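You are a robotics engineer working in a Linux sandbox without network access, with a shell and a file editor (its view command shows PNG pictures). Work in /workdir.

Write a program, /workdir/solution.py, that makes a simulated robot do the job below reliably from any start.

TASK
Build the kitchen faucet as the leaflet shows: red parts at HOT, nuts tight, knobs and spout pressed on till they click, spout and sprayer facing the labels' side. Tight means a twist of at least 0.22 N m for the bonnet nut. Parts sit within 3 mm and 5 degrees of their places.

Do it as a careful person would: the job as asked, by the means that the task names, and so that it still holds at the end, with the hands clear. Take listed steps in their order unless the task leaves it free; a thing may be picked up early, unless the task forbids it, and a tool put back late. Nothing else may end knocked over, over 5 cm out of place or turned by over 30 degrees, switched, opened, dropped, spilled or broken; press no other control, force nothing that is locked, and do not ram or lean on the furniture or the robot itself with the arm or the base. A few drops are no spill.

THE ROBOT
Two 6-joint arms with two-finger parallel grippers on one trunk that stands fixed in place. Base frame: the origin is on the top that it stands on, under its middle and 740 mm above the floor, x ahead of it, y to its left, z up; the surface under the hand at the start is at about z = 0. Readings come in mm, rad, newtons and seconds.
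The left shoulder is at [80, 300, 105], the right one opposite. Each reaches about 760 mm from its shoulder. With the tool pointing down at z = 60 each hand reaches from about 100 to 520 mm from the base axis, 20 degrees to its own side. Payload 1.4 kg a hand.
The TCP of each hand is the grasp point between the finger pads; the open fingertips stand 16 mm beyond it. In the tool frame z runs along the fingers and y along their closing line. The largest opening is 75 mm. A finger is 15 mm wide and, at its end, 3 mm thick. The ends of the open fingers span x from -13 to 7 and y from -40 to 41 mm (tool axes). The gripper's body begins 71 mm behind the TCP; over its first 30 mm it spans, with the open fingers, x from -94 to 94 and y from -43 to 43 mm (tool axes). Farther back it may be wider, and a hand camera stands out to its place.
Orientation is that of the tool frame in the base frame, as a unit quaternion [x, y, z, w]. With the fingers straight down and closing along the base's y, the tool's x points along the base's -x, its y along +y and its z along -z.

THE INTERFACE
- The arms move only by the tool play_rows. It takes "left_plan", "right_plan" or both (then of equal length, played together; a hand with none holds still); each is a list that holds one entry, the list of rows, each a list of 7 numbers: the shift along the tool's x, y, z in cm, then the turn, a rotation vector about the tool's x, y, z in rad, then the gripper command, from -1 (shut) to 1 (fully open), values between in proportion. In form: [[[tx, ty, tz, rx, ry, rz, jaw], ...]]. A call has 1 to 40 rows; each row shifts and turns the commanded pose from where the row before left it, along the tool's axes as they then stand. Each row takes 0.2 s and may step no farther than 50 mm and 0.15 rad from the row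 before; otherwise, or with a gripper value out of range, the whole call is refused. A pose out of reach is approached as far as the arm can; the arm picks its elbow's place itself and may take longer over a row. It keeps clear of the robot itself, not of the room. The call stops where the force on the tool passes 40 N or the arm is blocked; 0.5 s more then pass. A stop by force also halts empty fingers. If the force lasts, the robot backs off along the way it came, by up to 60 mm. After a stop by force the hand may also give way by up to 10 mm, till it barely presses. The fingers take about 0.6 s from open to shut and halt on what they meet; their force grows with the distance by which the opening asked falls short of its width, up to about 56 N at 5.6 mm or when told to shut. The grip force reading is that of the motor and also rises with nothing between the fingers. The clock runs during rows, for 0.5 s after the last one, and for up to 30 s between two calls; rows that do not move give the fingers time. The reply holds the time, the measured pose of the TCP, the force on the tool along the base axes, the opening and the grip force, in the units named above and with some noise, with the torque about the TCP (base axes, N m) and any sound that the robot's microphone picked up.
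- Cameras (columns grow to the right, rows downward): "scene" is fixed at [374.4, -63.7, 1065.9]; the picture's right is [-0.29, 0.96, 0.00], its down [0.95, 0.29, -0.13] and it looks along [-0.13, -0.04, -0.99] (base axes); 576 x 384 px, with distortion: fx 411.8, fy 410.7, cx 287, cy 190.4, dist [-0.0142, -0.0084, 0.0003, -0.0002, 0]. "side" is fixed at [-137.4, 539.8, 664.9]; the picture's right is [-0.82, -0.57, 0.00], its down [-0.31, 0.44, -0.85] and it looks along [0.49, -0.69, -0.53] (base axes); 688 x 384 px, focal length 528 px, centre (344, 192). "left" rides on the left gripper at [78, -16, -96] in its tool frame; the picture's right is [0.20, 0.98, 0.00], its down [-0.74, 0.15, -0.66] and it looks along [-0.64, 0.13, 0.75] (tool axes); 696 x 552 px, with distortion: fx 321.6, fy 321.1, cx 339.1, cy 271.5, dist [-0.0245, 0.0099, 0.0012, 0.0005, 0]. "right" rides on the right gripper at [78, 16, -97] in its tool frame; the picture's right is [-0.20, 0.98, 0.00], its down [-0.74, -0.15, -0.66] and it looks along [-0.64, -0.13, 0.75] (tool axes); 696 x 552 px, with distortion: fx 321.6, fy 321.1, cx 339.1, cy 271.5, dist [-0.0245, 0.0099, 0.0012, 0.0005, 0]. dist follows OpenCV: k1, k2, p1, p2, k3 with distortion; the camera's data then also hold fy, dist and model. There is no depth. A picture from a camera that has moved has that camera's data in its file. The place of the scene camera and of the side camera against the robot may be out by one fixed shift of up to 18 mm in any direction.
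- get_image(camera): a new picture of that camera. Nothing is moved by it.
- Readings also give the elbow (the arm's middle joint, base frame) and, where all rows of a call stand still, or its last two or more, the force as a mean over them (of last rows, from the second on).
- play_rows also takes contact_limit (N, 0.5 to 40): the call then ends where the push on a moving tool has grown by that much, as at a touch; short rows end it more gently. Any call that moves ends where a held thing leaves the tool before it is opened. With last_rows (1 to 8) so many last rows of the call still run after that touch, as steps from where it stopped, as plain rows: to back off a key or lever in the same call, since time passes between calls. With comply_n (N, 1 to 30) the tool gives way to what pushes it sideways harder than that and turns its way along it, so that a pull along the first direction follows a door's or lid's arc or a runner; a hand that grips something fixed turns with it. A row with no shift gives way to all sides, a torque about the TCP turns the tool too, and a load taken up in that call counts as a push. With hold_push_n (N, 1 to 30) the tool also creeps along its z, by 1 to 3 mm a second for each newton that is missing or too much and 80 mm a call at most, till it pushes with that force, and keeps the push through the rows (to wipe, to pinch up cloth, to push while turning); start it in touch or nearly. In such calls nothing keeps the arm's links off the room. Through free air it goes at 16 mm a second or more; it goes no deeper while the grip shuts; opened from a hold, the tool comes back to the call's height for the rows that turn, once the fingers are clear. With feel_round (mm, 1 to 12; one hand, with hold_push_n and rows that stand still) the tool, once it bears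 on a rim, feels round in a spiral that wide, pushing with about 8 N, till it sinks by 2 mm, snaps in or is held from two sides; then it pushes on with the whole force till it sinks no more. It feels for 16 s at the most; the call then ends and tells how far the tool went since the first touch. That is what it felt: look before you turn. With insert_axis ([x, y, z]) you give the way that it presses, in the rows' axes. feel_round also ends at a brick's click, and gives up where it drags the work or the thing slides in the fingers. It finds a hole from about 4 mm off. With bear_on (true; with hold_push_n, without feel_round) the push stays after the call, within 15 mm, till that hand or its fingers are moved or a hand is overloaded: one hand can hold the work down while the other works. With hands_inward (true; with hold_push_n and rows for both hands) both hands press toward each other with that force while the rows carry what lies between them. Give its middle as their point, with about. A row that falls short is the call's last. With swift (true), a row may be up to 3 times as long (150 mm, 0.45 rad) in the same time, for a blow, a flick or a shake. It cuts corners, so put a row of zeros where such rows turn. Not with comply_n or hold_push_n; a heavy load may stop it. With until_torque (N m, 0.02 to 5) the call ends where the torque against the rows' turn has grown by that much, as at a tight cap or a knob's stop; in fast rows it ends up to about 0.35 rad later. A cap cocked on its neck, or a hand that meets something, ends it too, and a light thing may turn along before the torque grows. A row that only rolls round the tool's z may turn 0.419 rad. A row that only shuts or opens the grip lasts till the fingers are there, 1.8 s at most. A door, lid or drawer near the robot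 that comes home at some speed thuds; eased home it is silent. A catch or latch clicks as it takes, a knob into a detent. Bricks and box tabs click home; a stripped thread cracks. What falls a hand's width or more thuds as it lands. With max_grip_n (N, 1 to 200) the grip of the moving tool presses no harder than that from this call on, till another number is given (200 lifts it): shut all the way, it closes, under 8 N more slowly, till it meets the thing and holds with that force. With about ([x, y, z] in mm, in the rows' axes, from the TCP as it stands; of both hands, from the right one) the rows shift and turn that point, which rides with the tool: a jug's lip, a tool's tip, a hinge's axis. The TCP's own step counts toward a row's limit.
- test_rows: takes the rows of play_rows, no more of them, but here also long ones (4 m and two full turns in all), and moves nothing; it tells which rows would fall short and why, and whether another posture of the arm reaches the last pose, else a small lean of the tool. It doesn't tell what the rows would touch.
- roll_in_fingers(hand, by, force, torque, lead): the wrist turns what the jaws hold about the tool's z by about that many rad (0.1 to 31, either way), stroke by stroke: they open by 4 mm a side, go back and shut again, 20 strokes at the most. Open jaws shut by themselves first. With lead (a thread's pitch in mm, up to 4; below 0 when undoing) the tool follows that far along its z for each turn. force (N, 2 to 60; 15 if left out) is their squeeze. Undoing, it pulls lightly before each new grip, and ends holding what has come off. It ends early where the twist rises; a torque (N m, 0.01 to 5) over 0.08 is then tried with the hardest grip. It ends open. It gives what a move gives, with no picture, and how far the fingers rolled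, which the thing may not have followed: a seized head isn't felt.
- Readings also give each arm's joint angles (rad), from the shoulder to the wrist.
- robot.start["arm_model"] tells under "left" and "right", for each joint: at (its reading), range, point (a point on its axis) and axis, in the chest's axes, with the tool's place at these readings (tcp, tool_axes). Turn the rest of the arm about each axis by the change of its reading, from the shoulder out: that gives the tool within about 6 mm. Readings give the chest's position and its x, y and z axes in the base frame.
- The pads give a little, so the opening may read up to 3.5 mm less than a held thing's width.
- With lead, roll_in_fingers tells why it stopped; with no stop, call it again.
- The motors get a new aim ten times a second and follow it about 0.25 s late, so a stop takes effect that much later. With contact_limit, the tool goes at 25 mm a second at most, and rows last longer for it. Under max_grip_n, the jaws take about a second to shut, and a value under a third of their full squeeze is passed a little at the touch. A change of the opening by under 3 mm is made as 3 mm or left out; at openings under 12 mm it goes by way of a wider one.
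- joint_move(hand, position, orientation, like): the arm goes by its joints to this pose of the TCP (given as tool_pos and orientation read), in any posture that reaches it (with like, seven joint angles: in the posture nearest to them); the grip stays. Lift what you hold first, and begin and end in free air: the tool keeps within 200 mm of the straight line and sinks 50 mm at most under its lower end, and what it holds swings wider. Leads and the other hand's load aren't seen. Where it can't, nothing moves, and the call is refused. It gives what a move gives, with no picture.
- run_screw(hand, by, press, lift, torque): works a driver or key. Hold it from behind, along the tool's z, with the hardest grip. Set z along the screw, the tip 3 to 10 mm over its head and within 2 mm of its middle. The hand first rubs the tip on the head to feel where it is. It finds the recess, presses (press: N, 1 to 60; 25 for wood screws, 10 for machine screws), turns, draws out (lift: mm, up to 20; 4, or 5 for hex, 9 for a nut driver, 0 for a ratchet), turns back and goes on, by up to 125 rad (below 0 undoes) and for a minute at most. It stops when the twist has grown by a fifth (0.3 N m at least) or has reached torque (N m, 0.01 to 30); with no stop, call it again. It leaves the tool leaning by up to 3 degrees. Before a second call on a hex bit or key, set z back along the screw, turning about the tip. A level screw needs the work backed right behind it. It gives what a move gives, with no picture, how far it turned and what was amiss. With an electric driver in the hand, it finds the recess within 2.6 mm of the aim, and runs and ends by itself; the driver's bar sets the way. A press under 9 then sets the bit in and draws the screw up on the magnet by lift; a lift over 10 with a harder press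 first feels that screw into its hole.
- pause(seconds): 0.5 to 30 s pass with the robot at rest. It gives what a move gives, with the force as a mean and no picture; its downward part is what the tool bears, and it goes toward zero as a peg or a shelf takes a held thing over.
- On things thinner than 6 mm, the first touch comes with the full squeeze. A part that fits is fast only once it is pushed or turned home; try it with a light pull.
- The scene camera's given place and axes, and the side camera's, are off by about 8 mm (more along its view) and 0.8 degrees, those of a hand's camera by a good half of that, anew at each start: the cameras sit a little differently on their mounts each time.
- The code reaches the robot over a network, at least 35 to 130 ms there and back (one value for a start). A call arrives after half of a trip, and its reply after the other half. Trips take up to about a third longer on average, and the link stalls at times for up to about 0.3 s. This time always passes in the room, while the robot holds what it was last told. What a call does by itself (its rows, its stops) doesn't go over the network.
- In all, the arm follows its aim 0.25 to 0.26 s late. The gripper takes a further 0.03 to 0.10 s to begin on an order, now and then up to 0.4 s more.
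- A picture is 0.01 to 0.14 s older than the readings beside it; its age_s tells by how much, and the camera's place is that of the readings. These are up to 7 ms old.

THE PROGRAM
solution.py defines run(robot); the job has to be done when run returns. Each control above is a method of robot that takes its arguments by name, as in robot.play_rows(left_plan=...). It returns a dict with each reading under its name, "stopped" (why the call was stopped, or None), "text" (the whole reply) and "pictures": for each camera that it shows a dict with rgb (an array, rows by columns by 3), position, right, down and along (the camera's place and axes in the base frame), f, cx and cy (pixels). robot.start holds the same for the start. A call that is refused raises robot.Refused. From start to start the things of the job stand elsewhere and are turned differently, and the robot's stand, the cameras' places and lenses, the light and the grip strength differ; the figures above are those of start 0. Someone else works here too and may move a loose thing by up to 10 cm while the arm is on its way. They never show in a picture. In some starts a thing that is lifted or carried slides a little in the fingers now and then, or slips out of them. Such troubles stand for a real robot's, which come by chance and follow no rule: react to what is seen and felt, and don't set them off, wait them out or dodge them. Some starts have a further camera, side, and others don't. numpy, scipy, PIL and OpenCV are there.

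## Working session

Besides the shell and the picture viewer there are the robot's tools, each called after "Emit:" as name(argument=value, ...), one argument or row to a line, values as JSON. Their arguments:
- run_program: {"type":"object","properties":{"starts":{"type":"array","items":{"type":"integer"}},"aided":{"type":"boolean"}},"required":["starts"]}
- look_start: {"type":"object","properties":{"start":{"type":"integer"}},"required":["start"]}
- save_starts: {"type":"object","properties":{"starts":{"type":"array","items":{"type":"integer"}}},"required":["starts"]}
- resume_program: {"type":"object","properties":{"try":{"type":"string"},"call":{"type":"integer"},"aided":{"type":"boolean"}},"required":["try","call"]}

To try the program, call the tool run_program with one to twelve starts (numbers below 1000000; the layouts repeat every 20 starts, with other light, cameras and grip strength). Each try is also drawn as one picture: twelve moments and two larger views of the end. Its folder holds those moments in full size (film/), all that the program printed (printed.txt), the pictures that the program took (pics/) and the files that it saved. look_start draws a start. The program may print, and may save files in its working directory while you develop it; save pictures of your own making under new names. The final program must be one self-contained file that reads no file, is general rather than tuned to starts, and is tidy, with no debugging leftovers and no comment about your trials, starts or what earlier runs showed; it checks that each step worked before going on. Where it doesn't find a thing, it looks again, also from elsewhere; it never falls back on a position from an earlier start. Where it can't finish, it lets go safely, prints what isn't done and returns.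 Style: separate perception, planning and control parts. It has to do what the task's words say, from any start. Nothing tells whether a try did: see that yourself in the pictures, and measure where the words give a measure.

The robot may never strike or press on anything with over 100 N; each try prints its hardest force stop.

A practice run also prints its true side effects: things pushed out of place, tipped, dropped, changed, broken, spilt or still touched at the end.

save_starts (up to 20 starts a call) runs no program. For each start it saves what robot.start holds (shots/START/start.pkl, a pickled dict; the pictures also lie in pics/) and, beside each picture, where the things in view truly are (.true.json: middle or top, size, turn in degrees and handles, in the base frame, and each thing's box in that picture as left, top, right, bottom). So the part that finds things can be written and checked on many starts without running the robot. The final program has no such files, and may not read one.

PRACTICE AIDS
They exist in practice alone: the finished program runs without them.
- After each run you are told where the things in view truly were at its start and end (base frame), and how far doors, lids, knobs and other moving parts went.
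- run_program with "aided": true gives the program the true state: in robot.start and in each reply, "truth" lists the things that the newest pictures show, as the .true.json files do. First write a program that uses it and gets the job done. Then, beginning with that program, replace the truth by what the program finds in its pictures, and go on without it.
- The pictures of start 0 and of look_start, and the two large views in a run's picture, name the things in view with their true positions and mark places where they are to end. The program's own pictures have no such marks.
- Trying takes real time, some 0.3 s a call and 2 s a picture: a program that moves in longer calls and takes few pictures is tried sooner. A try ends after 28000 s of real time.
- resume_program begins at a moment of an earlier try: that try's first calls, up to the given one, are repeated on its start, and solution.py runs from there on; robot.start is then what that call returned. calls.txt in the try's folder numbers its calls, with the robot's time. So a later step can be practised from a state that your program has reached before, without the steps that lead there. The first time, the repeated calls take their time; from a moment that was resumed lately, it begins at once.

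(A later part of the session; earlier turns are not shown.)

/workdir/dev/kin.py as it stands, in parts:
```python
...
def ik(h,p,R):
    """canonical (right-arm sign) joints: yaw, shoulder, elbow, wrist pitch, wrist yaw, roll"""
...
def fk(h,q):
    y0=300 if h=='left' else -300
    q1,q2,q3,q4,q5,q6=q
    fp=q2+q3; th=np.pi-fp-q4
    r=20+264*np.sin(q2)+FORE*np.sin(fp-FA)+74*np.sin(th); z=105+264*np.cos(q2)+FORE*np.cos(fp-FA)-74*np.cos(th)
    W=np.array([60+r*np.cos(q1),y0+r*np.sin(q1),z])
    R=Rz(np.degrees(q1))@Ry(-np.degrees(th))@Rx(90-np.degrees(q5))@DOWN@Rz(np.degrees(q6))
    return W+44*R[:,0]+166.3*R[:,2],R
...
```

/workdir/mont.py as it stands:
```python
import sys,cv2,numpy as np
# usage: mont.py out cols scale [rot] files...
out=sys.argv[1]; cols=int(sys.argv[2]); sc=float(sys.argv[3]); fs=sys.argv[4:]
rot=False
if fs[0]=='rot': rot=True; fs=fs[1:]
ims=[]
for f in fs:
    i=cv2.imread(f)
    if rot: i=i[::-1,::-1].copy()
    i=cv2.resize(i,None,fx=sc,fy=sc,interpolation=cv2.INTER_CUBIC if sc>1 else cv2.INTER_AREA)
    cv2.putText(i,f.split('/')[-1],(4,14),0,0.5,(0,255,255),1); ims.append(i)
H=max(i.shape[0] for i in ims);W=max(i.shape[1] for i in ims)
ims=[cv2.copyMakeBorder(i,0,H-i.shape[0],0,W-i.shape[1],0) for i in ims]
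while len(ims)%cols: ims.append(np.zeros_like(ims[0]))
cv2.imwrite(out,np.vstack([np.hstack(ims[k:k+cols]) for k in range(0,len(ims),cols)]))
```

```bash
cd /workdir; head -58 runs/004_start0/printed.txt; ls runs/004_start0/pics/*.png | tr '\n' ' ' | sed 's#runs/004_start0/pics/##g'; python3 mont.py tmp/a.png 3 0.75 rot $(ls runs/004_start0/pics/*_right.png | sed -n '2,13p')
```

```text
left [330. 300. 150.] err [-1.5 -2.  -2.1] [-0.23  0.64 -0.01] F [2.2, -0.9, 1.2] gap 75.0
step+y [0.2 1.1 0.2] [0.9, -0.4, -0.9]
step+y [0.1 1.1 0.2] [2.3, -1.9, 1.9]
step+y [-0.1  3.2  0.2] [0.5, -0.7, 0.7]
step+y [-0.2  4.6  0. ] [0.8, -0.4, 0.8]
step+y [0.2 5.1 0.1] [0.7, -1.0, -0.2]
step+y [-0.1  6.3 -0.1] [-1.3, 0.2, -1.2]
step+y [0.2 7.1 0. ] [-0.6, -0.9, -0.2]
step+y [0.2 8.8 0.2] [0.1, -0.7, -0.2]
step-y [0.2 8.4 0.2] [0.0, -0.3, -0.6]
step-y [0.2 7.8 0.3] [0.4, 0.3, 0.0]
step-y [0.2 7.4 0.3] [0.4, 0.1, -0.3]
step-y [0.4 6.3 0.2] [-0.4, 0.6, -1.2]
step-y [0.2 5.4 0.5] [-0.3, 1.0, -0.5]
step-y [0.3 4.5 0.3] [0.0, 0.0, -1.4]
step-y [0.3 3.7 0.4] [-0.4, 1.1, -1.0]
step-y [0.2 2.8 0.4] [-0.3, 0.3, 0.2]
step-y [0.2 2.  0.4] [-0.5, 1.2, -0.3]
step-y [0.4 0.9 0.5] [-0.1, -0.3, -0.7]
step-y [ 0.3 -0.3  0.5] [-0.2, 0.7, -1.0]
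step-y [ 0.3 -1.9  0.7] [0.0, 1.5, -0.3]
step+x [ 0.6 -1.8  0.8] [-0.6, -0.3, -1.1]
step+x [ 0.7 -1.8  0.8] [-0.6, 0.1, -1.3]
step+x [ 2.1 -2.2  1.6] [-2.1, 0.5, -2.0]
step+x [ 3.4 -1.9  2.4] [-1.5, -0.1, -0.6]
step+x [ 3.5 -2.   2.2] [-1.3, -0.4, -0.9]
step+x [ 5.1 -2.2  1.8] [-1.7, 0.3, -1.4]
step+x [ 5.8 -2.2  1.6] [-1.1, 0.7, -1.2]
step+x [ 7.7 -2.1  2.2] [-1.5, 0.4, -1.8]
step-z [ 7.8 -2.1  1.8] [-1.7, -0.2, -0.4]
step-z [ 8.7 -2.   1.6] [-0.4, 0.1, 0.3]
step-z [ 9.4 -2.4  1.4] [0.1, 0.6, 1.0]
step-z [ 9.3 -2.3  1.2] [0.1, -0.1, 1.6]
step-z [ 9.3 -2.3 -0.2] [0.2, 0.4, 0.6]
step-z [ 9.1 -2.5 -2.4] [1.4, 0.8, 0.3]
step-z [ 9.2 -2.3 -3.2] [-0.1, 0.2, 0.7]
step-z [ 9.3 -2.4 -4.4] [1.0, 0.6, 1.3]
step-z [ 9.1 -1.9 -5.2] [0.2, -0.4, 1.1]
step-z [ 9.  -2.1 -5.3] [1.2, 1.1, 0.6]
step-z [ 9.1 -2.2 -7.8] [1.2, -0.1, 0.4]
step-z [ 9.1 -2.2 -7.8] [1.0, -0.2, 0.1]
right [ 380. -240.  150.] err [ 0.8 -1.1 -2. ] [0.21 0.76 0.35] F [1.8, 0.3, 0.1] gap 75.0
right [ 380. -220.  150.] err [-2.9 -0.5 -1.5] [ 0.12  0.19 -0.22] F [-0.8, -0.1, -1.3] gap 75.0
right [ 330. -220.  150.] err [ 6.1 -0.5  0.2] [-0.69 -1.03  0.11] F [3.1, 0.2, 1.3] gap 75.0
right [ 330. -150.  150.] err [-3.2  0.2  4.5] [ 0.23 -0.34  0.  ] F [-2.7, -1.3, -1.8] gap 75.0
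right [ 330. -150.  110.] err [1.8 2.4 2.1] [ 0.11 -0.23 -0.11] F [-0.6, 0.3, 0.8] gap 75.0
right [ 380. -120.  130.] err [-2.8 -3.3 -2.1] [0.   0.11 0.  ] F [-4.1, -1.8, -2.0] gap 75.0
right [ 380. -120.  130.] err [-0.5  1.6 -2. ] [-0.03  0.36 -0.48] F [-3.1, -0.9, -0.7] gap 75.0
right [ 380. -120.  130.] err [ 1.1  1.2 -3.7] [-0.41  0.73 -0.16] F [1.4, 1.3, 1.0] gap 75.0
right [ 380. -120.  140.] err [ 1.5 -0.5  0.6] [ 0.11 -0.3   0.31] F [1.3, 0.3, 0.5] gap 75.0
right [ 380. -120.  130.] err [-3.4 -0.1  3.8] [ 0.29 -0.5   0.93] F [-2.2, -2.0, -1.6] gap 75.0
right [ 380. -120.  150.] err [ 2.2  2.1 -3.7] [-0.31  0.68  0.01] F [0.1, 0.1, -0.8] gap 75.0
right [ 330. -150.  130.] err [ 1.  -1.2  3. ] [ 0.6  -0.22 -0.59] F [0.9, -0.2, 1.5] gap 75.0
right [ 300. -200.  110.] err [0.9 1.7 2.8] [ 0.23 -0.65  0.34] F [1.1, -0.1, 0.6] gap 75.0
right [ 300. -200.  200.] err [-2.4 -2.4 -4.4] [-0.69  0.09 -0.54] F [-2.0, -0.4, -1.6] gap 75.0
right [ 380. -200.  250.] err [-0.1  1.4  0.3] [ 0.25  0.2  -0.05] F [-1.2, -0.7, -3.2] gap 75.0
right [ 280. -150.  150.] err [ 2.2 -2.2  3.3] [ 0.11 -0.92  0.57] F [0.0, 0.3, 0.9] gap 75.0
right [ 250. -100.  120.] err [ 0.4  0.7 -0.3] [-0.15  0.55 -0.57] F [0.2, 1.4, 1.2] gap 75.0
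000_left.png 000_right.png 000_scene.png 000_side.png 050_right.png 052_right.png 054_right.png 057_right.png 059_right.png 061_right.png 064_right.png 066_right.png 068_right.png 071_right.png 073_right.png 075_right.png 078_right.png 080_right.png 082_right.png 085_right.png 087_right.png 089_right.png 092_right.png 094_right.png 096_right.png 099_right.png 101_right.png 103_right.png 105_right.png 106_scene.png 107_side.png 110_left.png 112_left.png 115_left.png 117_left.png 119_left.png 122_left.png 124_left.png 126_left.png 129_left.png 131_left.png 
```

View /workdir/tmp/a.png

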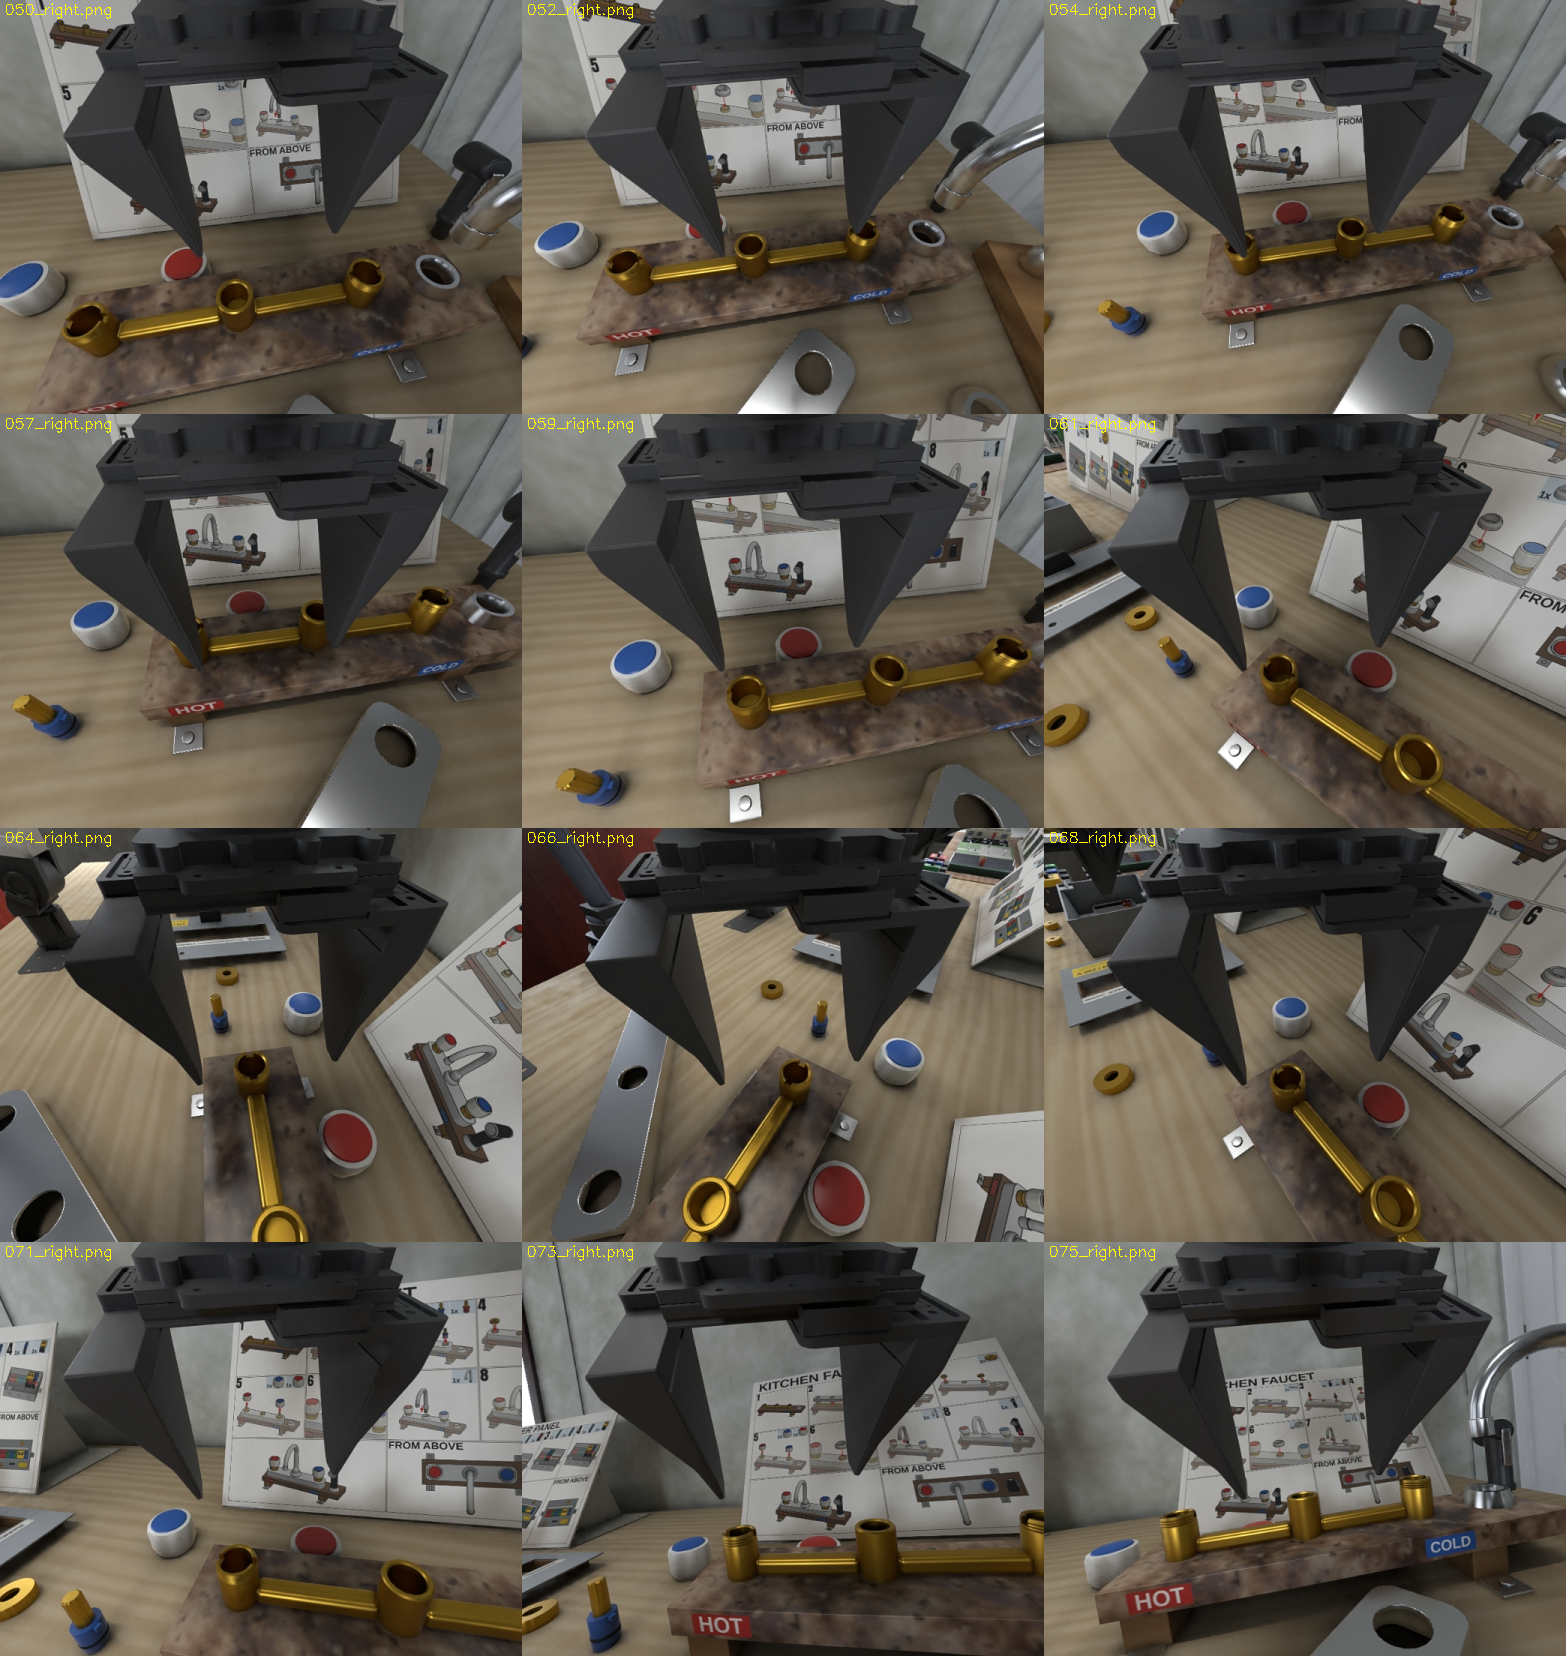

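```bash
cd /workdir; cat > dev/sfm.py <<'EOF'
import pickle,sys,numpy as np,cv2
from scipy.spatial.transform import Rotation as Rot
from scipy.optimize import least_squares
from scipy.sparse import lil_matrix, csr_matrix
np.set_printoptions(precision=2,suppress=True,linewidth=200)
def K(c): return np.array([[c['f'],0,c['cx']],[0,c.get('fy',c['f']),c['cy']],[0,0,1.]])
def camR(c):
    u,_,v=np.linalg.svd(np.array([c['right'],c['down'],c['along']]).T); return u@v
def load(run):
    V=[]
    for x in pickle.load(open(run+'/log.pkl','rb')):
        if x['kind']=='pic' and x['cam'] in('left','right'):
            c=x['reply']['pictures'][x['cam']]
            V.append(dict(c=c,h=x['cam'],st=x['state'],R0=camR(c),p0=np.array(c['position']),tag=x.get('tag'),truth=x['reply'].get('truth')))
    return V
def gmask(h):
    m=np.full((552,696),255,np.uint8)
    P=np.array([[255,235],[240,235],[90,445],[150,552],[530,552],[620,370],[435,200],[415,205],[460,432],[340,435],[335,405],[275,405]])
    if h=='left': P=np.array([[265,210],[245,215],[80,370],[160,552],[520,552],[580,450],[437,240],[418,240],[402,405],[345,405],[335,430],[228,425]])
    cv2.fillPoly(m,[P],0); return cv2.erode(m,np.ones((15,15),np.uint8))
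def tri(Rs,ps,xs):
    A=np.zeros((3,3));b=np.zeros(3)
    for R,p,x in zip(Rs,ps,xs):
        d=R@np.array([x[0],x[1],1]);d/=np.linalg.norm(d);M=np.eye(3)-np.outer(d,d);A+=M;b+=M@p
    return np.linalg.solve(A+1e-9*np.eye(3),b)
def sfm(V):
    sift=cv2.SIFT_create(2500,contrastThreshold=0.012,enable_precise_upscale=True)
    for v in V:
        g=cv2.cvtColor(v['c']['rgb'],cv2.COLOR_RGB2GRAY)
        k,d=sift.detectAndCompute(g,gmask(v['h']))
        v['d']=np.sqrt(d/d.sum(1,keepdims=True)); v['uv']=np.array([x.pt for x in k])
        v['x']=cv2.undistortPoints(v['uv'][:,None],K(v['c']),np.array(v['c']['dist']))[:,0]
    par={}
    def find(a):
        while par.setdefault(a,a)!=a: par[a]=par[par[a]]; a=par[a]
        return a
    bf=cv2.BFMatcher()
    for i in range(len(V)):
        for j in range(i):
            m=[a for a,b in bf.knnMatch(V[i]['d'],V[j]['d'],k=2) if a.distance<0.75*b.distance]
            if len(m)<25: continue
            a=np.array([V[i]['x'][x.queryIdx] for x in m]);b=np.array([V[j]['x'][x.trainIdx] for x in m])
            E,inl=cv2.findEssentialMat(a,b,np.eye(3),cv2.RANSAC,0.999,1/320)
            if inl is None or inl.sum()<20: continue
            for x,ok in zip(m,inl[:,0]):
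                if ok: par[find((i,x.queryIdx))]=find((j,x.trainIdx))
    T={}
    for a in list(par): T.setdefault(find(a),[]).append(a)
    T=[t for t in T.values() if len(t)>=3 and len({a[0] for a in t})==len(t)]
    X=[];obs=[]
    for t in T:
        P=tri([V[i]['R0'] for i,k in t],[V[i]['p0'] for i,k in t],[V[i]['x'][k] for i,k in t])
        if min((V[i]['R0'].T@(P-V[i]['p0']))[2] for i,k in t)<60 or np.linalg.norm(P-[400,0,0])>650: continue
        obs+=[(i,len(X),*V[i]['x'][k]) for i,k in t]; X.append(P)
    X=np.array(X);obs=np.array(obs);print('tracks',len(X),'obs',len(obs))
    R=np.array([v['R0'] for v in V]);p=np.array([v['p0'] for v in V]);p0=p.copy();R0=R.copy()
    n=len(V);ci=obs[:,0].astype(int);pi=obs[:,1].astype(int)
    for it in range(60):
        sig=max(0.5,20*0.85**it)
        Y=np.einsum('nji,nj->ni',R[ci],X[pi]-p[ci]);z=np.maximum(Y[:,2],10)
        r=(Y[:,:2]/z[:,None]-obs[:,2:])*321;e=np.linalg.norm(r,axis=1);w=1/(1+(e/sig)**2)
        Jy=np.zeros((len(r),2,3));Jy[:,0,0]=Jy[:,1,1]=321/z;Jy[:,:,2]=-321*Y[:,:2]/z[:,None]**2
        JX=Jy@R[ci].transpose(0,2,1);D=X[pi]-p[ci]
        Jc=np.concatenate([np.cross(JX,D[:,None,:]),-JX],2)
        U=np.zeros((n,6,6));np.add.at(U,ci,w[:,None,None]*Jc.transpose(0,2,1)@Jc)
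        Vv=np.zeros((len(X),3,3))+1e-4*np.eye(3);np.add.at(Vv,pi,w[:,None,None]*JX.transpose(0,2,1)@JX)
        gc=np.zeros((n,6));np.add.at(gc,ci,w[:,None]*np.einsum('nij,ni->nj',Jc,r))
        gx=np.zeros((len(X),3));np.add.at(gx,pi,w[:,None]*np.einsum('nij,ni->nj',JX,r))
        W=np.zeros((n,len(X),6,3));W[ci,pi]=w[:,None,None]*Jc.transpose(0,2,1)@JX
        pw=np.array([1/0.1**2]*3+[1/15.**2]*3)*0.25
        U+=np.diag(pw);gc+=pw*np.c_[Rot.from_matrix(R@R0.transpose(0,2,1)).as_rotvec(),p-p0]
        Vi=np.linalg.inv(Vv);WV=(W@Vi[None]).transpose(0,2,1,3).reshape(n*6,-1);Wf=W.transpose(0,2,1,3).reshape(n*6,-1)
        S=-WV@Wf.T
        for i in range(n): S[i*6:i*6+6,i*6:i*6+6]+=U[i]
        dc=np.linalg.solve(S,-gc.ravel()+WV@gx.ravel())
        dx=np.einsum('nij,nj->ni',Vi,-gx-(Wf.T@dc).reshape(-1,3))
        dc=dc.reshape(n,6);R=Rot.from_rotvec(dc[:,:3]).as_matrix()@R;p=p+dc[:,3:];X=X+dx
    print('median err',np.median(e),'inl',(e<1).mean())
    good=np.ones(len(X),bool);np.logical_and.at(good,pi,e<1.5)
    for i,v in enumerate(V): v['R']=R[i];v['p']=p[i];v['n']=int(((ci==i)&(e<1)).sum());del v['d']
    sd=np.sqrt(np.linalg.eigvalsh(Vi)[:,2])
    return X[good],sd[good]
if __name__=='__main__':
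    V=load(sys.argv[1]);X,sd=sfm(V)
    pickle.dump((V,X,sd),open(sys.argv[1]+'/sfm.pkl','wb'))
    for v in V: print(v['h'],v['n'],v['p']-v['p0'],np.degrees(Rot.from_matrix(v['R']@v['R0'].T).as_rotvec()),v['st'][v['h']+'_joint angles'])
EOF
time python3 dev/sfm.py runs/004_start0
```

```text
tracks 1457 obs 7861
median err 0.22198868382602757 inl 0.9042106602213459
right 450 [-2.54 -0.38 -0.85] [-0.74 -0.48  1.39] [0.223, 0.309, 0.0, 1.363, 1.389, 1.588, 0.229]
right 330 [-0.9   0.13 -0.9 ] [-0.74 -0.57  1.39] [0.251, 0.211, 0.0, 1.487, 1.428, 1.587, 0.251]
right 285 [ 0.16 -1.76 -1.65] [-0.65 -0.71  1.41] [0.45, 0.286, 0.0, 1.379, 1.471, 1.571, 0.45]
right 251 [-0.7  -1.87  0.12] [-0.65 -0.65  1.51] [0.449, 0.297, 0.0, 1.534, 1.307, 1.571, 0.45]
right 277 [-0.61 -3.12 -1.07] [-0.66 -0.64  1.34] [0.454, 0.525, 0.0, 1.147, 1.471, 1.571, 0.456]
right 141 [ 1.14 -1.12 -0.47] [-0.32 -0.55  1.31] [0.543, 0.572, 0.0, 1.075, 1.501, 1.567, -0.232]
right 52 [0.54 1.98 0.05] [-0.18 -0.4   1.39] [0.611, 0.494, 0.0, 1.203, 1.459, 1.569, -0.956]
right 10 [1.89 3.06 2.43] [-0.29  0.37  1.73] [0.63, 0.349, 0.0, 1.351, 1.436, 1.573, -1.644]
right 101 [ 1.11  1.   -0.1 ] [-0.27 -0.53  1.68] [0.572, 0.518, 0.0, 1.133, 1.482, 1.571, -0.489]
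right 223 [-1.93 -2.43 -0.22] [-1.21 -0.68  1.28] [0.529, 0.154, 0.0, 1.587, 0.984, 1.646, 0.164]
right 231 [-1.9  -2.29  0.75] [-1.65 -0.86  0.65] [0.56, -0.393, 0.0, 2.265, 0.489, 1.721, 0.162]
right 174 [-1.89 -0.51  1.66] [-1.72 -0.53  0.73] [0.583, -0.546, 0.0, 2.414, 0.564, 1.969, 0.428]
right 352 [-1.31  1.22 -1.43] [-1.39 -0.54  1.24] [0.48, -0.3, 0.0, 1.827, 1.148, 1.817, 0.428]
right 248 [-3.57  1.13 -2.74] [-1.55 -0.47  1.17] [0.351, 0.049, 0.0, 1.299, 1.3, 1.74, 0.309]
right 191 [ 1.38 -0.97 -1.58] [-0.62 -0.75  1.36] [0.511, 0.117, 0.0, 1.587, 1.424, 1.578, 0.503]
right 135 [ 4.18 -1.57 -0.11] [-0.34 -0.7   1.31] [0.768, 0.187, 0.0, 1.644, 1.321, 1.566, 0.255]
right 89 [ 4.85 -3.99 -0.98] [-0.2  -0.58  1.3 ] [0.876, 0.637, 0.0, 1.011, 1.494, 1.566, 0.182]
right 71 [-0.07 -4.33 -0.59] [-1.   -0.75  1.37] [0.691, 0.553, 0.0, 1.077, 1.185, 1.569, -0.014]
right 278 [-1.77 -2.34 -1.49] [-0.79 -0.59  1.64] [0.463, 0.538, 0.0, 1.115, 1.471, 1.569, 0.45]
right 214 [-4.36 -0.89 -0.64] [-0.81 -0.42  1.8 ] [0.295, 0.403, 0.0, 1.361, 1.389, 1.567, 0.817]
right 116 [-6.77 -0.15 -0.87] [-0.87 -0.34  1.64] [0.26, 0.309, 0.0, 1.487, 1.34, 1.567, 1.311]
right 465 [-2.91  0.87 -0.8 ] [-0.83 -0.48  1.59] [0.223, 0.312, 0.0, 1.354, 1.393, 1.59, 0.232]
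right 358 [-3.58  0.07 -1.58] [-1.2  -0.92  1.37] [0.106, 0.197, 0.0, 1.508, 1.23, 1.342, 0.154]
right 380 [-2.88  0.58  0.55] [-0.74 -0.06  1.31] [0.353, 0.286, 0.0, 1.391, 1.37, 1.864, 0.314]
right 492 [-3.07  0.7  -0.84] [-0.88 -0.52  1.55] [0.23, 0.319, 0.0, 1.342, 1.395, 1.6, 0.236]
left 84 [ 3.98 -2.74  3.66] [ 0.13  2.07 -1.84] [0.489, 0.304, 0.0, 1.456, 1.381, 1.574, 0.138]
left 75 [ 2.56 -2.06  5.16] [ 0.27  2.22 -1.83] [0.496, 0.476, 0.0, 1.412, 1.258, 1.571, 0.145]
left 136 [3.76 1.5  3.99] [ 0.98  1.9  -1.81] [0.754, 0.738, 0.0, 0.864, 1.527, 1.569, 0.07]
left 50 [ 7.25 -0.34  1.58] [ 1.56  2.08 -1.53] [0.829, 0.724, 0.0, 0.932, 1.508, 1.576, -0.565]
left 182 [-0.48  2.71  0.08] [ 1.48  2.   -2.26] [0.733, 0.595, 0.0, 0.983, 1.22, 1.569, 0.01]
left 206 [ 2.66  7.51 -0.14] [ 1.85  1.58 -1.98] [0.913, 0.728, 0.0, 0.735, 1.309, 1.588, 0.04]
left 94 [ 2.35  7.65 -2.48] [ 2.28  1.19 -1.95] [0.998, -0.005, 0.0, 2.124, 0.314, 1.902, 0.351]
left 0 [0. 0. 0.] [0. 0. 0.] [0.862, 0.276, 0.0, 1.723, 1.129, 1.574, 0.344]
left 213 [-0.38  1.13 -2.91] [ 1.27  2.02 -2.29] [0.677, 0.016, 0.0, 1.489, 1.157, 1.721, 0.29]
left 154 [4.22 1.44 3.94] [ 1.04  1.91 -1.73] [0.752, 0.716, 0.0, 0.874, 1.525, 1.588, 0.066]
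real	0m27.317s
user	0m25.442s
sys	0m1.537s
```

```bash
cd /workdir; cat > tmp/fit.py <<'EOF'
import sys;sys.path.insert(0,'dev')
from sfm import *
from kin import *
V,X,sd=pickle.load(open(sys.argv[1]+'/sfm.pkl','rb'))
G=X[(sd<1.0)]
print(len(G))
def plane(P,th=1.0):
    best=None;rng=np.random.default_rng(0)
    for _ in range(2000):
        a,b,c=P[rng.choice(len(P),3,replace=False)];n=np.cross(b-a,c-a);n/=np.linalg.norm(n)+1e-9
        i=abs((P-a)@n)<th
        if best is None or i.sum()>best.sum(): best=i
    c=P[best].mean(0);n=np.linalg.svd(P[best]-c)[2][2];n*=np.sign(n[2]);return c,n,best.sum()
for nm,m in (('stone',(G[:,2]>25)&(G[:,2]<60)&(G[:,0]<430)&(G[:,1]<-50)),('table',(abs(G[:,2])<12)),('leaf',G[:,0]>520)):
    print(nm,m.sum(),*[np.round(a,4).tolist() for a in plane(G[m])])
V=[v for v in V if v['n']>40]
def torq(h,q):
    # gravity lever of a lumped wrist mass about shoulder, elbow, wrist pitch
    fp=q[1]+q[2];th=np.pi-fp-q[3]
    return np.array([np.sin(q[1]),np.sin(fp-FA),np.sin(th)])
for v in V:
    h=v['h'];p=np.array(v['st'][h+'_tool_pos']);R=Rot.from_quat(v['st'][h+'_orientation']).as_matrix()
    v['q']=ik(h,p,R);v['cp']=R.T@(v['p0']-p);v['cR']=R.T@v['R0']
    v['cp']=np.array([78,17 if h=='right' else -17,-96.])
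def res(x,mode):
    out=[];Rg=Rot.from_rotvec(x[:3]).as_matrix()
    for v in V:
        y=x[7:25] if v['h']=='right' else x[25:43]
        q=v['q']+y[:6]
        if mode>=1:
            t=torq(v['h'],v['q']);q=q+np.array([0,y[12]*t[0]+y[13]*t[1],y[14]*t[1]+y[15]*t[2],y[16]*t[2],0,0])
        p,R=fk(v['h'],q)
        pc=p+R@(v['cp']+y[9:12]);Rc=R@Rot.from_rotvec(y[6:9]).as_matrix()@v['cR']
        out+=list(pc-(Rg@(v['p']-[350,-100,100])*(1+x[6])+[350,-100,100]+x[3:6]))+list(Rot.from_matrix(Rc@(Rg@v['R']).T).as_rotvec()*200)
    pr=np.r_[[0.1]*3,[30]*3,0.05,np.tile(np.r_[[0.04]*6,[0.01]*3,[4]*3,[0.03]*6],2)]
    return np.r_[out,0.5*x/pr]
for mode in (0,1):
    s=least_squares(res,np.zeros(43),args=(mode,),x_scale='jac');x=s.x
    r=s.fun[:-43].reshape(-1,6);print('mode',mode,'rms',r[:,:3].std(0),np.degrees(r[:,3:].std(0)/200))
    print(np.degrees(x[:3]),x[3:6],x[6]*100)
    for y in (x[7:25],x[25:]): print(np.degrees(y[:6]),np.degrees(y[6:9]),y[9:12],np.degrees(y[12:]))
for a in r: print(a[:3],np.degrees(a[3:]/200))
EOF
python3 tmp/fit.py runs/004_start0
```

```text
158
stone 132 [355.4156, -165.0784, 46.7465] [0.0088, 0.0062, 0.9999] 111
table 3 [290.6956, 26.9937, 3.5363] [0.1132, 0.0429, 0.9926] 3
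leaf 22 [544.7096, -146.6018, 62.4027] [-0.8633, 0.0265, 0.504] 22
mode 0 rms [0.54 0.47 0.43] [0.12 0.11 0.14]
[0.32 0.25 1.31] [-0.14  4.82 -1.13] 3.3576421072112552
[ 0.89  0.38  0.33 -0.6   0.24 -1.81] [ 0.04 -0.32 -0.09] [ 1.01 -0.49 -6.06] [ 0.  0.  0.  0. -0. -0.]
[0.57 0.64 0.2  1.69 0.4  1.12] [ 0.24  0.1  -0.01] [ 4.72  1.08 -7.88] [0. 0. 0. 0. 0. 0.]
mode 1 rms [0.44 0.44 0.38] [0.1  0.07 0.15]
[0.29 0.22 1.3 ] [-1.02  4.48 -2.63] 3.4080558818420212
[ 0.88  0.28 -0.15 -0.8   0.23 -1.81] [ 0.08 -0.32 -0.1 ] [ 1.08 -0.18 -4.72] [ 0.38 -0.32  0.9  -0.11  0.64  0.  ]
[ 0.51 -0.74 -0.36  1.6   0.23  1.05] [0.4  0.17 0.01] [ 5.31  0.45 -5.93] [0.42 1.07 0.54 0.4  0.54 0.  ]
[-0.15  0.7  -0.07] [-0.03 -0.05  0.06]
[-0.15  0.74  0.14] [ 0.11 -0.    0.1 ]
[-0.45 -0.25  0.02] [0.05 0.08 0.08]
[ 0.52  0.08 -0.19] [ 0.05  0.04 -0.02]
[-0.8   0.62  0.07] [0.03 0.09 0.14]
[-0.28  0.3  -0.29] [-0.05  0.02  0.17]
[0.29 0.68 0.48] [-0.01  0.05  0.1 ]
[ 0.34 -0.29 -0.34] [-0.04  0.04 -0.19]
[ 0.12 -0.04  0.  ] [-0.05 -0.07 -0.09]
[ 0.06 -0.12 -0.14] [-0.08 -0.1   0.05]
[-0.16  0.03  0.11] [-0.17 -0.07 -0.02]
[ 0.29 -0.77 -0.08] [-0.12 -0.05 -0.14]
[ 0.18 -0.87 -0.08] [ 0.01 -0.03 -0.09]
[-0.58 -0.01 -0.16] [0.03 0.06 0.12]
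[-0.07 -0.12 -0.55] [-0.   -0.01  0.18]
[-0.99 -0.19 -0.48] [-0.19 -0.04  0.19]
[-0.17 -0.31  0.21] [ 0.05 -0.07 -0.08]
[ 0.38 -0.26  0.46] [ 0.14  0.03 -0.16]
[ 0.29 -0.29  0.54] [ 0.07 -0.05 -0.31]
[ 0.44 -0.1   0.2 ] [ 0.01 -0.01 -0.16]
[ 0.51 -0.57  0.33] [ 0.05 -0.04 -0.13]
[ 0.15  0.03 -0.04] [ 0.26  0.01 -0.11]
[-0.17  0.83 -0.37] [-0.22 -0.04  0.13]
[ 0.39 -0.36  0.02] [ 0.09  0.02 -0.1 ]
[-0.17 -0.54  0.05] [ 0.11  0.08 -0.01]
[-0.09 -0.43 -0.29] [-0.01 -0.03 -0.01]
[ 0.04  0.51 -0.22] [-0.02  0.13 -0.04]
[-0.13  0.14  1.18] [-0.2  -0.11 -0.3 ]
[ 0.76  0.35 -0.12] [-0.09 -0.01  0.26]
[-0.63 -0.35 -0.48] [-0.06  0.08 -0.02]
[-0.24  0.56  0.84] [ 0.03  0.09 -0.02]
[ 1.05  0.38 -0.15] [ 0.04 -0.1   0.27]
[-0.59 -0.09 -0.62] [-0.06  0.13 -0.12]
```

```bash
cd /workdir; cat >> tmp/fit.py <<'EOF'
Rg=Rot.from_rotvec(x[:3]).as_matrix();C=np.array([350,-100,100.])
T=lambda P:(P-C)@Rg.T*(1+x[6])+C+x[3:6]
X=T(X);G=X[sd<1.5]
m=(G[:,2]>25)&(G[:,2]<60)&(G[:,0]<430)&(G[:,1]<-50);c,n,k=plane(G[m],0.6);print('stone',c,n.round(4).tolist(),k)
Rl=Rot.align_vectors([[0,0,1]],[n])[0].as_matrix()
for v in V: v['p']=Rl@(T(v['p'])-c)+c;v['R']=Rl@Rg@v['R']
X=(X-c)@Rl.T+c
t=X[(sd<4)&(abs(X[:,2])<12)];print('table pts',len(t),np.percentile(t[:,2],[10,25,50,75,90]))
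pickle.dump((V,X,sd),open(sys.argv[1]+'/sfm2.pkl','wb'))
EOF
python3 tmp/fit.py runs/004_start0 | tail -2
cat > dev/viz.py <<'EOF'
import cv2,numpy as np
from sfm import K
def proj(v,P):
    P=np.asarray(P,float);Y=(P.reshape(-1,3)-v['p'])@v['R']
    return cv2.projectPoints(Y,np.zeros(3),np.zeros(3),K(v['c']),np.array(v['c'].get('dist',np.zeros(5))))[0].reshape(P.shape[:-1]+(2,))
def rectify(v,O,a,b,ra,rb,s,grid=10):
    """image with columns along a (range ra) and rows along b (range rb), s px/mm"""
    A=np.arange(ra[0],ra[1],1/s);B=np.arange(rb[0],rb[1],1/s)
    P=np.array(O,float)+A[None,:,None]*np.array(a,float)+B[:,None,None]*np.array(b,float)
    Y=(P-v['p'])@v['R'];x=Y[...,0]/Y[...,2];y=Y[...,1]/Y[...,2];c=v['c'];k1,k2,p1,p2,_=c.get('dist',np.zeros(5));r2=x*x+y*y;g=1+k1*r2+k2*r2*r2
    u=c['f']*(x*g+2*p1*x*y+p2*(r2+2*x*x))+c['cx'];w=c.get('fy',c['f'])*(y*g+p1*(r2+2*y*y)+2*p2*x*y)+c['cy']
    im=cv2.remap(c['rgb'][...,::-1],u.astype('f4'),w.astype('f4'),cv2.INTER_CUBIC)
    im=cv2.convertScaleAbs(im,alpha=1.4)
    if grid:
        for t in np.arange(np.ceil(ra[0]/grid)*grid,ra[1],grid):
            for q in np.arange(np.ceil(rb[0]/grid)*grid,rb[1],grid):
                pt=(int(round((t-ra[0])*s)),int(round((q-rb[0])*s)));cv2.circle(im,pt,1 if t and q else 2,(255,255,0),-1)
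            if s*grid>=30 or t%(2*grid)==0: cv2.putText(im,str(int(t)),(int((t-ra[0])*s)-8,10),0,0.35,(0,255,255))
        for q in np.arange(np.ceil(rb[0]/grid)*grid,rb[1],grid): cv2.putText(im,str(int(q)),(0,int((q-rb[0])*s)+4),0,0.35,(0,255,255))
    return im
EOF
cat > tmp/m.py <<'EOF'
import sys;sys.path.insert(0,'dev')
from viz import *;import pickle
V,X,sd=pickle.load(open('runs/004_start0/sfm2.pkl','rb'))
a=[rectify(V[i],[370,-180,z],[0,-1,0],[-1,0,0],(-160,220),(-70,70),4) for i,z in ((0,43),(14,43))]
a.append(np.hstack([rectify(V[i],[441,-144,37],[0,-1,0],[-1,0,0],(-38,38),(-38,38),4) for i in (5,6,8)]+[rectify(V[i],[452,14,37],[0,-1,0],[-1,0,0],(-38,38),(-38,38),4) for i in (4,8)]))
cv2.imwrite('tmp/a.png',np.vstack(a))
EOF
python3 tmp/m.py
```

```text
stone [ 357.63 -186.58   41.99] [0.014, 0.0012, 0.9999] 187
table pts 22 [-3.51 -2.85 -2.26 -0.07  9.23]
```

View /workdir/tmp/a.png

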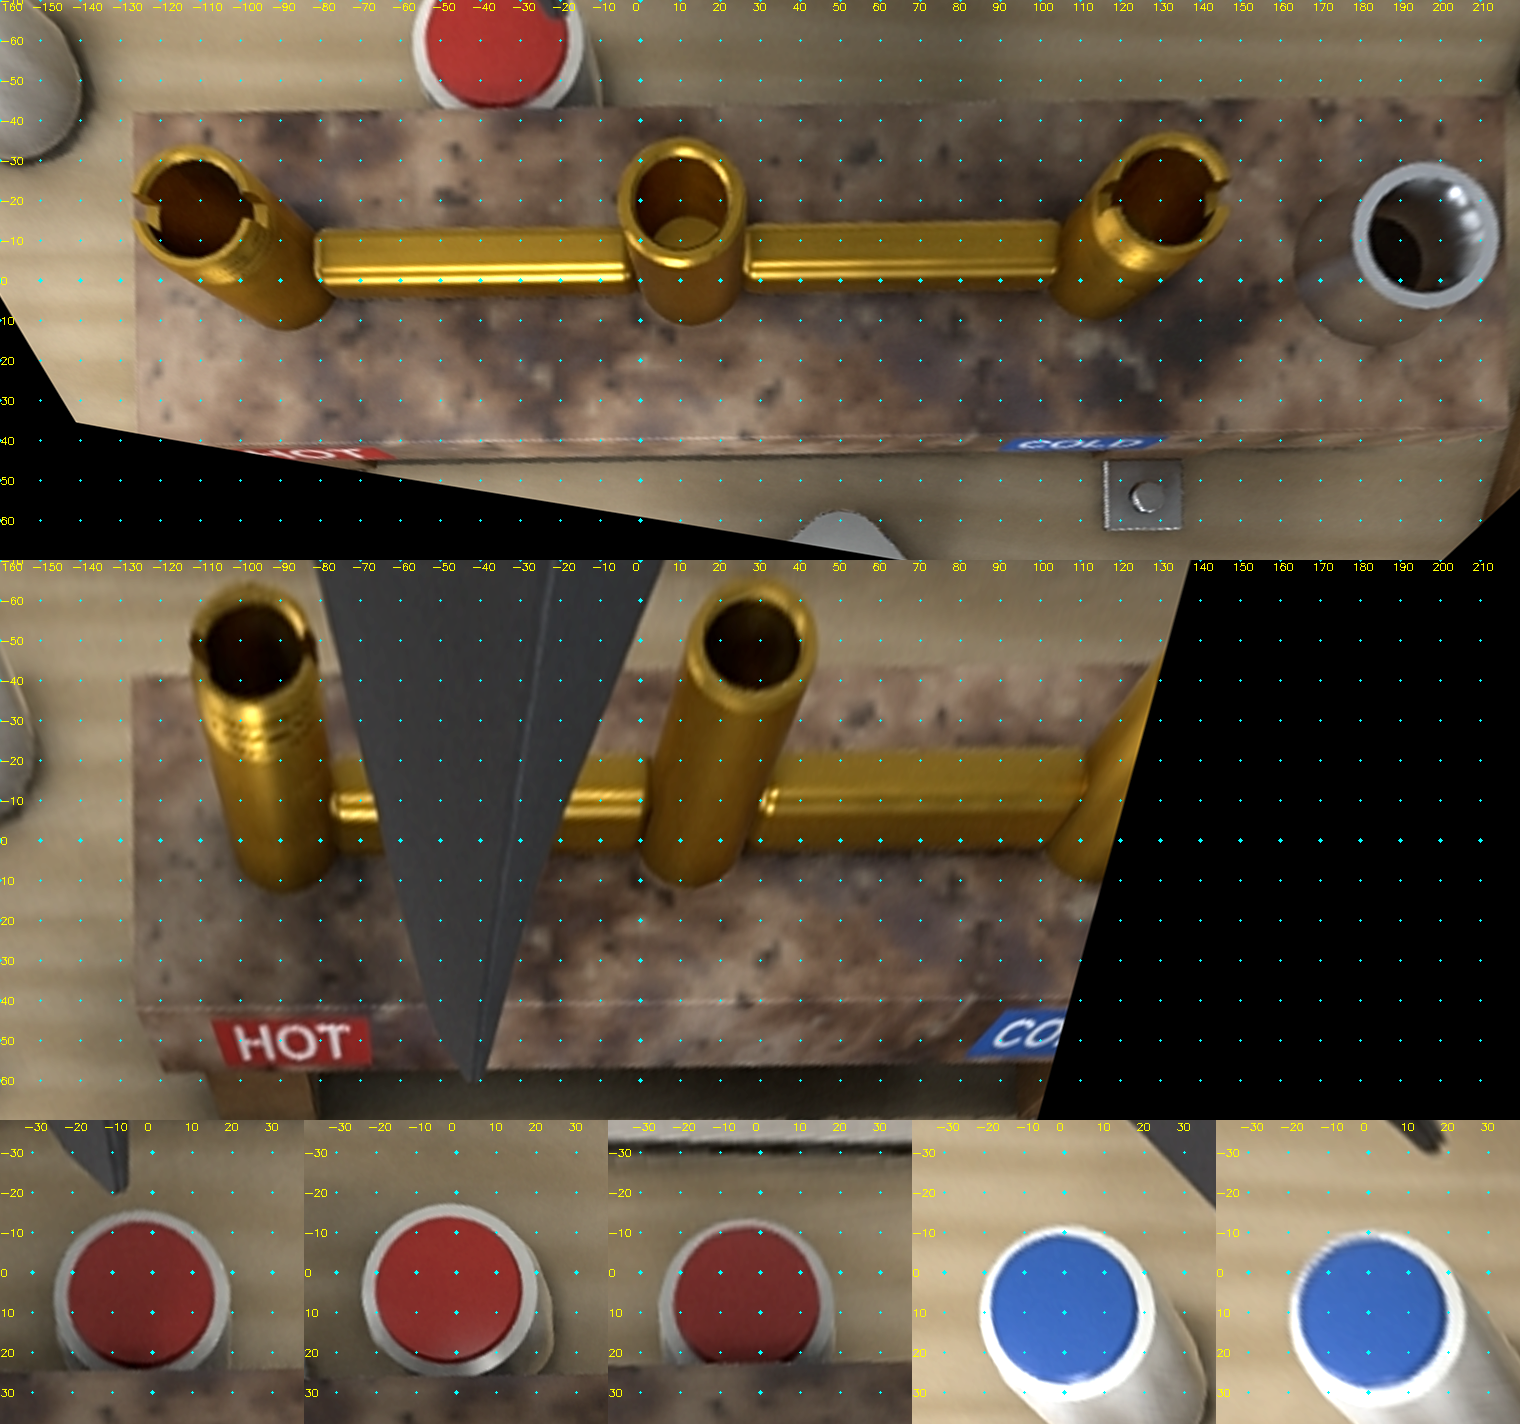

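```bash
cd /workdir; cat > tmp/m.py <<'EOF'
import sys;sys.path.insert(0,'dev')
from viz import *;import pickle
V,X,sd=pickle.load(open('runs/004_start0/sfm2.pkl','rb'))
def side(v,O,w=25,z=(-10,70),s=6,grid=10):
    O=np.array(O,float);d=O-v['p'];d[2]=0;d/=np.linalg.norm(d)
    return rectify(v,O,[d[1],-d[0],0],[0,0,-1],(-w,w),(-z[1],-z[0]),s,grid)
def best(O,n):
    L=[]
    for i,v in enumerate(V):
        u=proj(v,O);Y=(np.array(O)-v['p'])@v['R']
        if Y[2]>0 and 30<u[0]<666 and 30<u[1]<300: L.append((np.linalg.norm(Y),i))
    return [i for _,i in sorted(L)[:n]]
a=np.hstack([side(V[i],[346,22,0],grid=0) for i in best([349,22,27],5)])
b=np.hstack([side(V[i],[372,-91,0],z=(20,100),grid=0) for i in best([372,-91,60],5)])
c=np.hstack([side(V[i],[360,127,0],z=(-30,40),grid=0) for i in best([363,127,6],3)]+[side(V[i],[246,62,0],z=(-30,40),grid=0) for i in best([249,62,6],2)])
cv2.imwrite('tmp/a.png',np.vstack([a,b,c]))
EOF
python3 tmp/m.py
```

```text
(no output)
```

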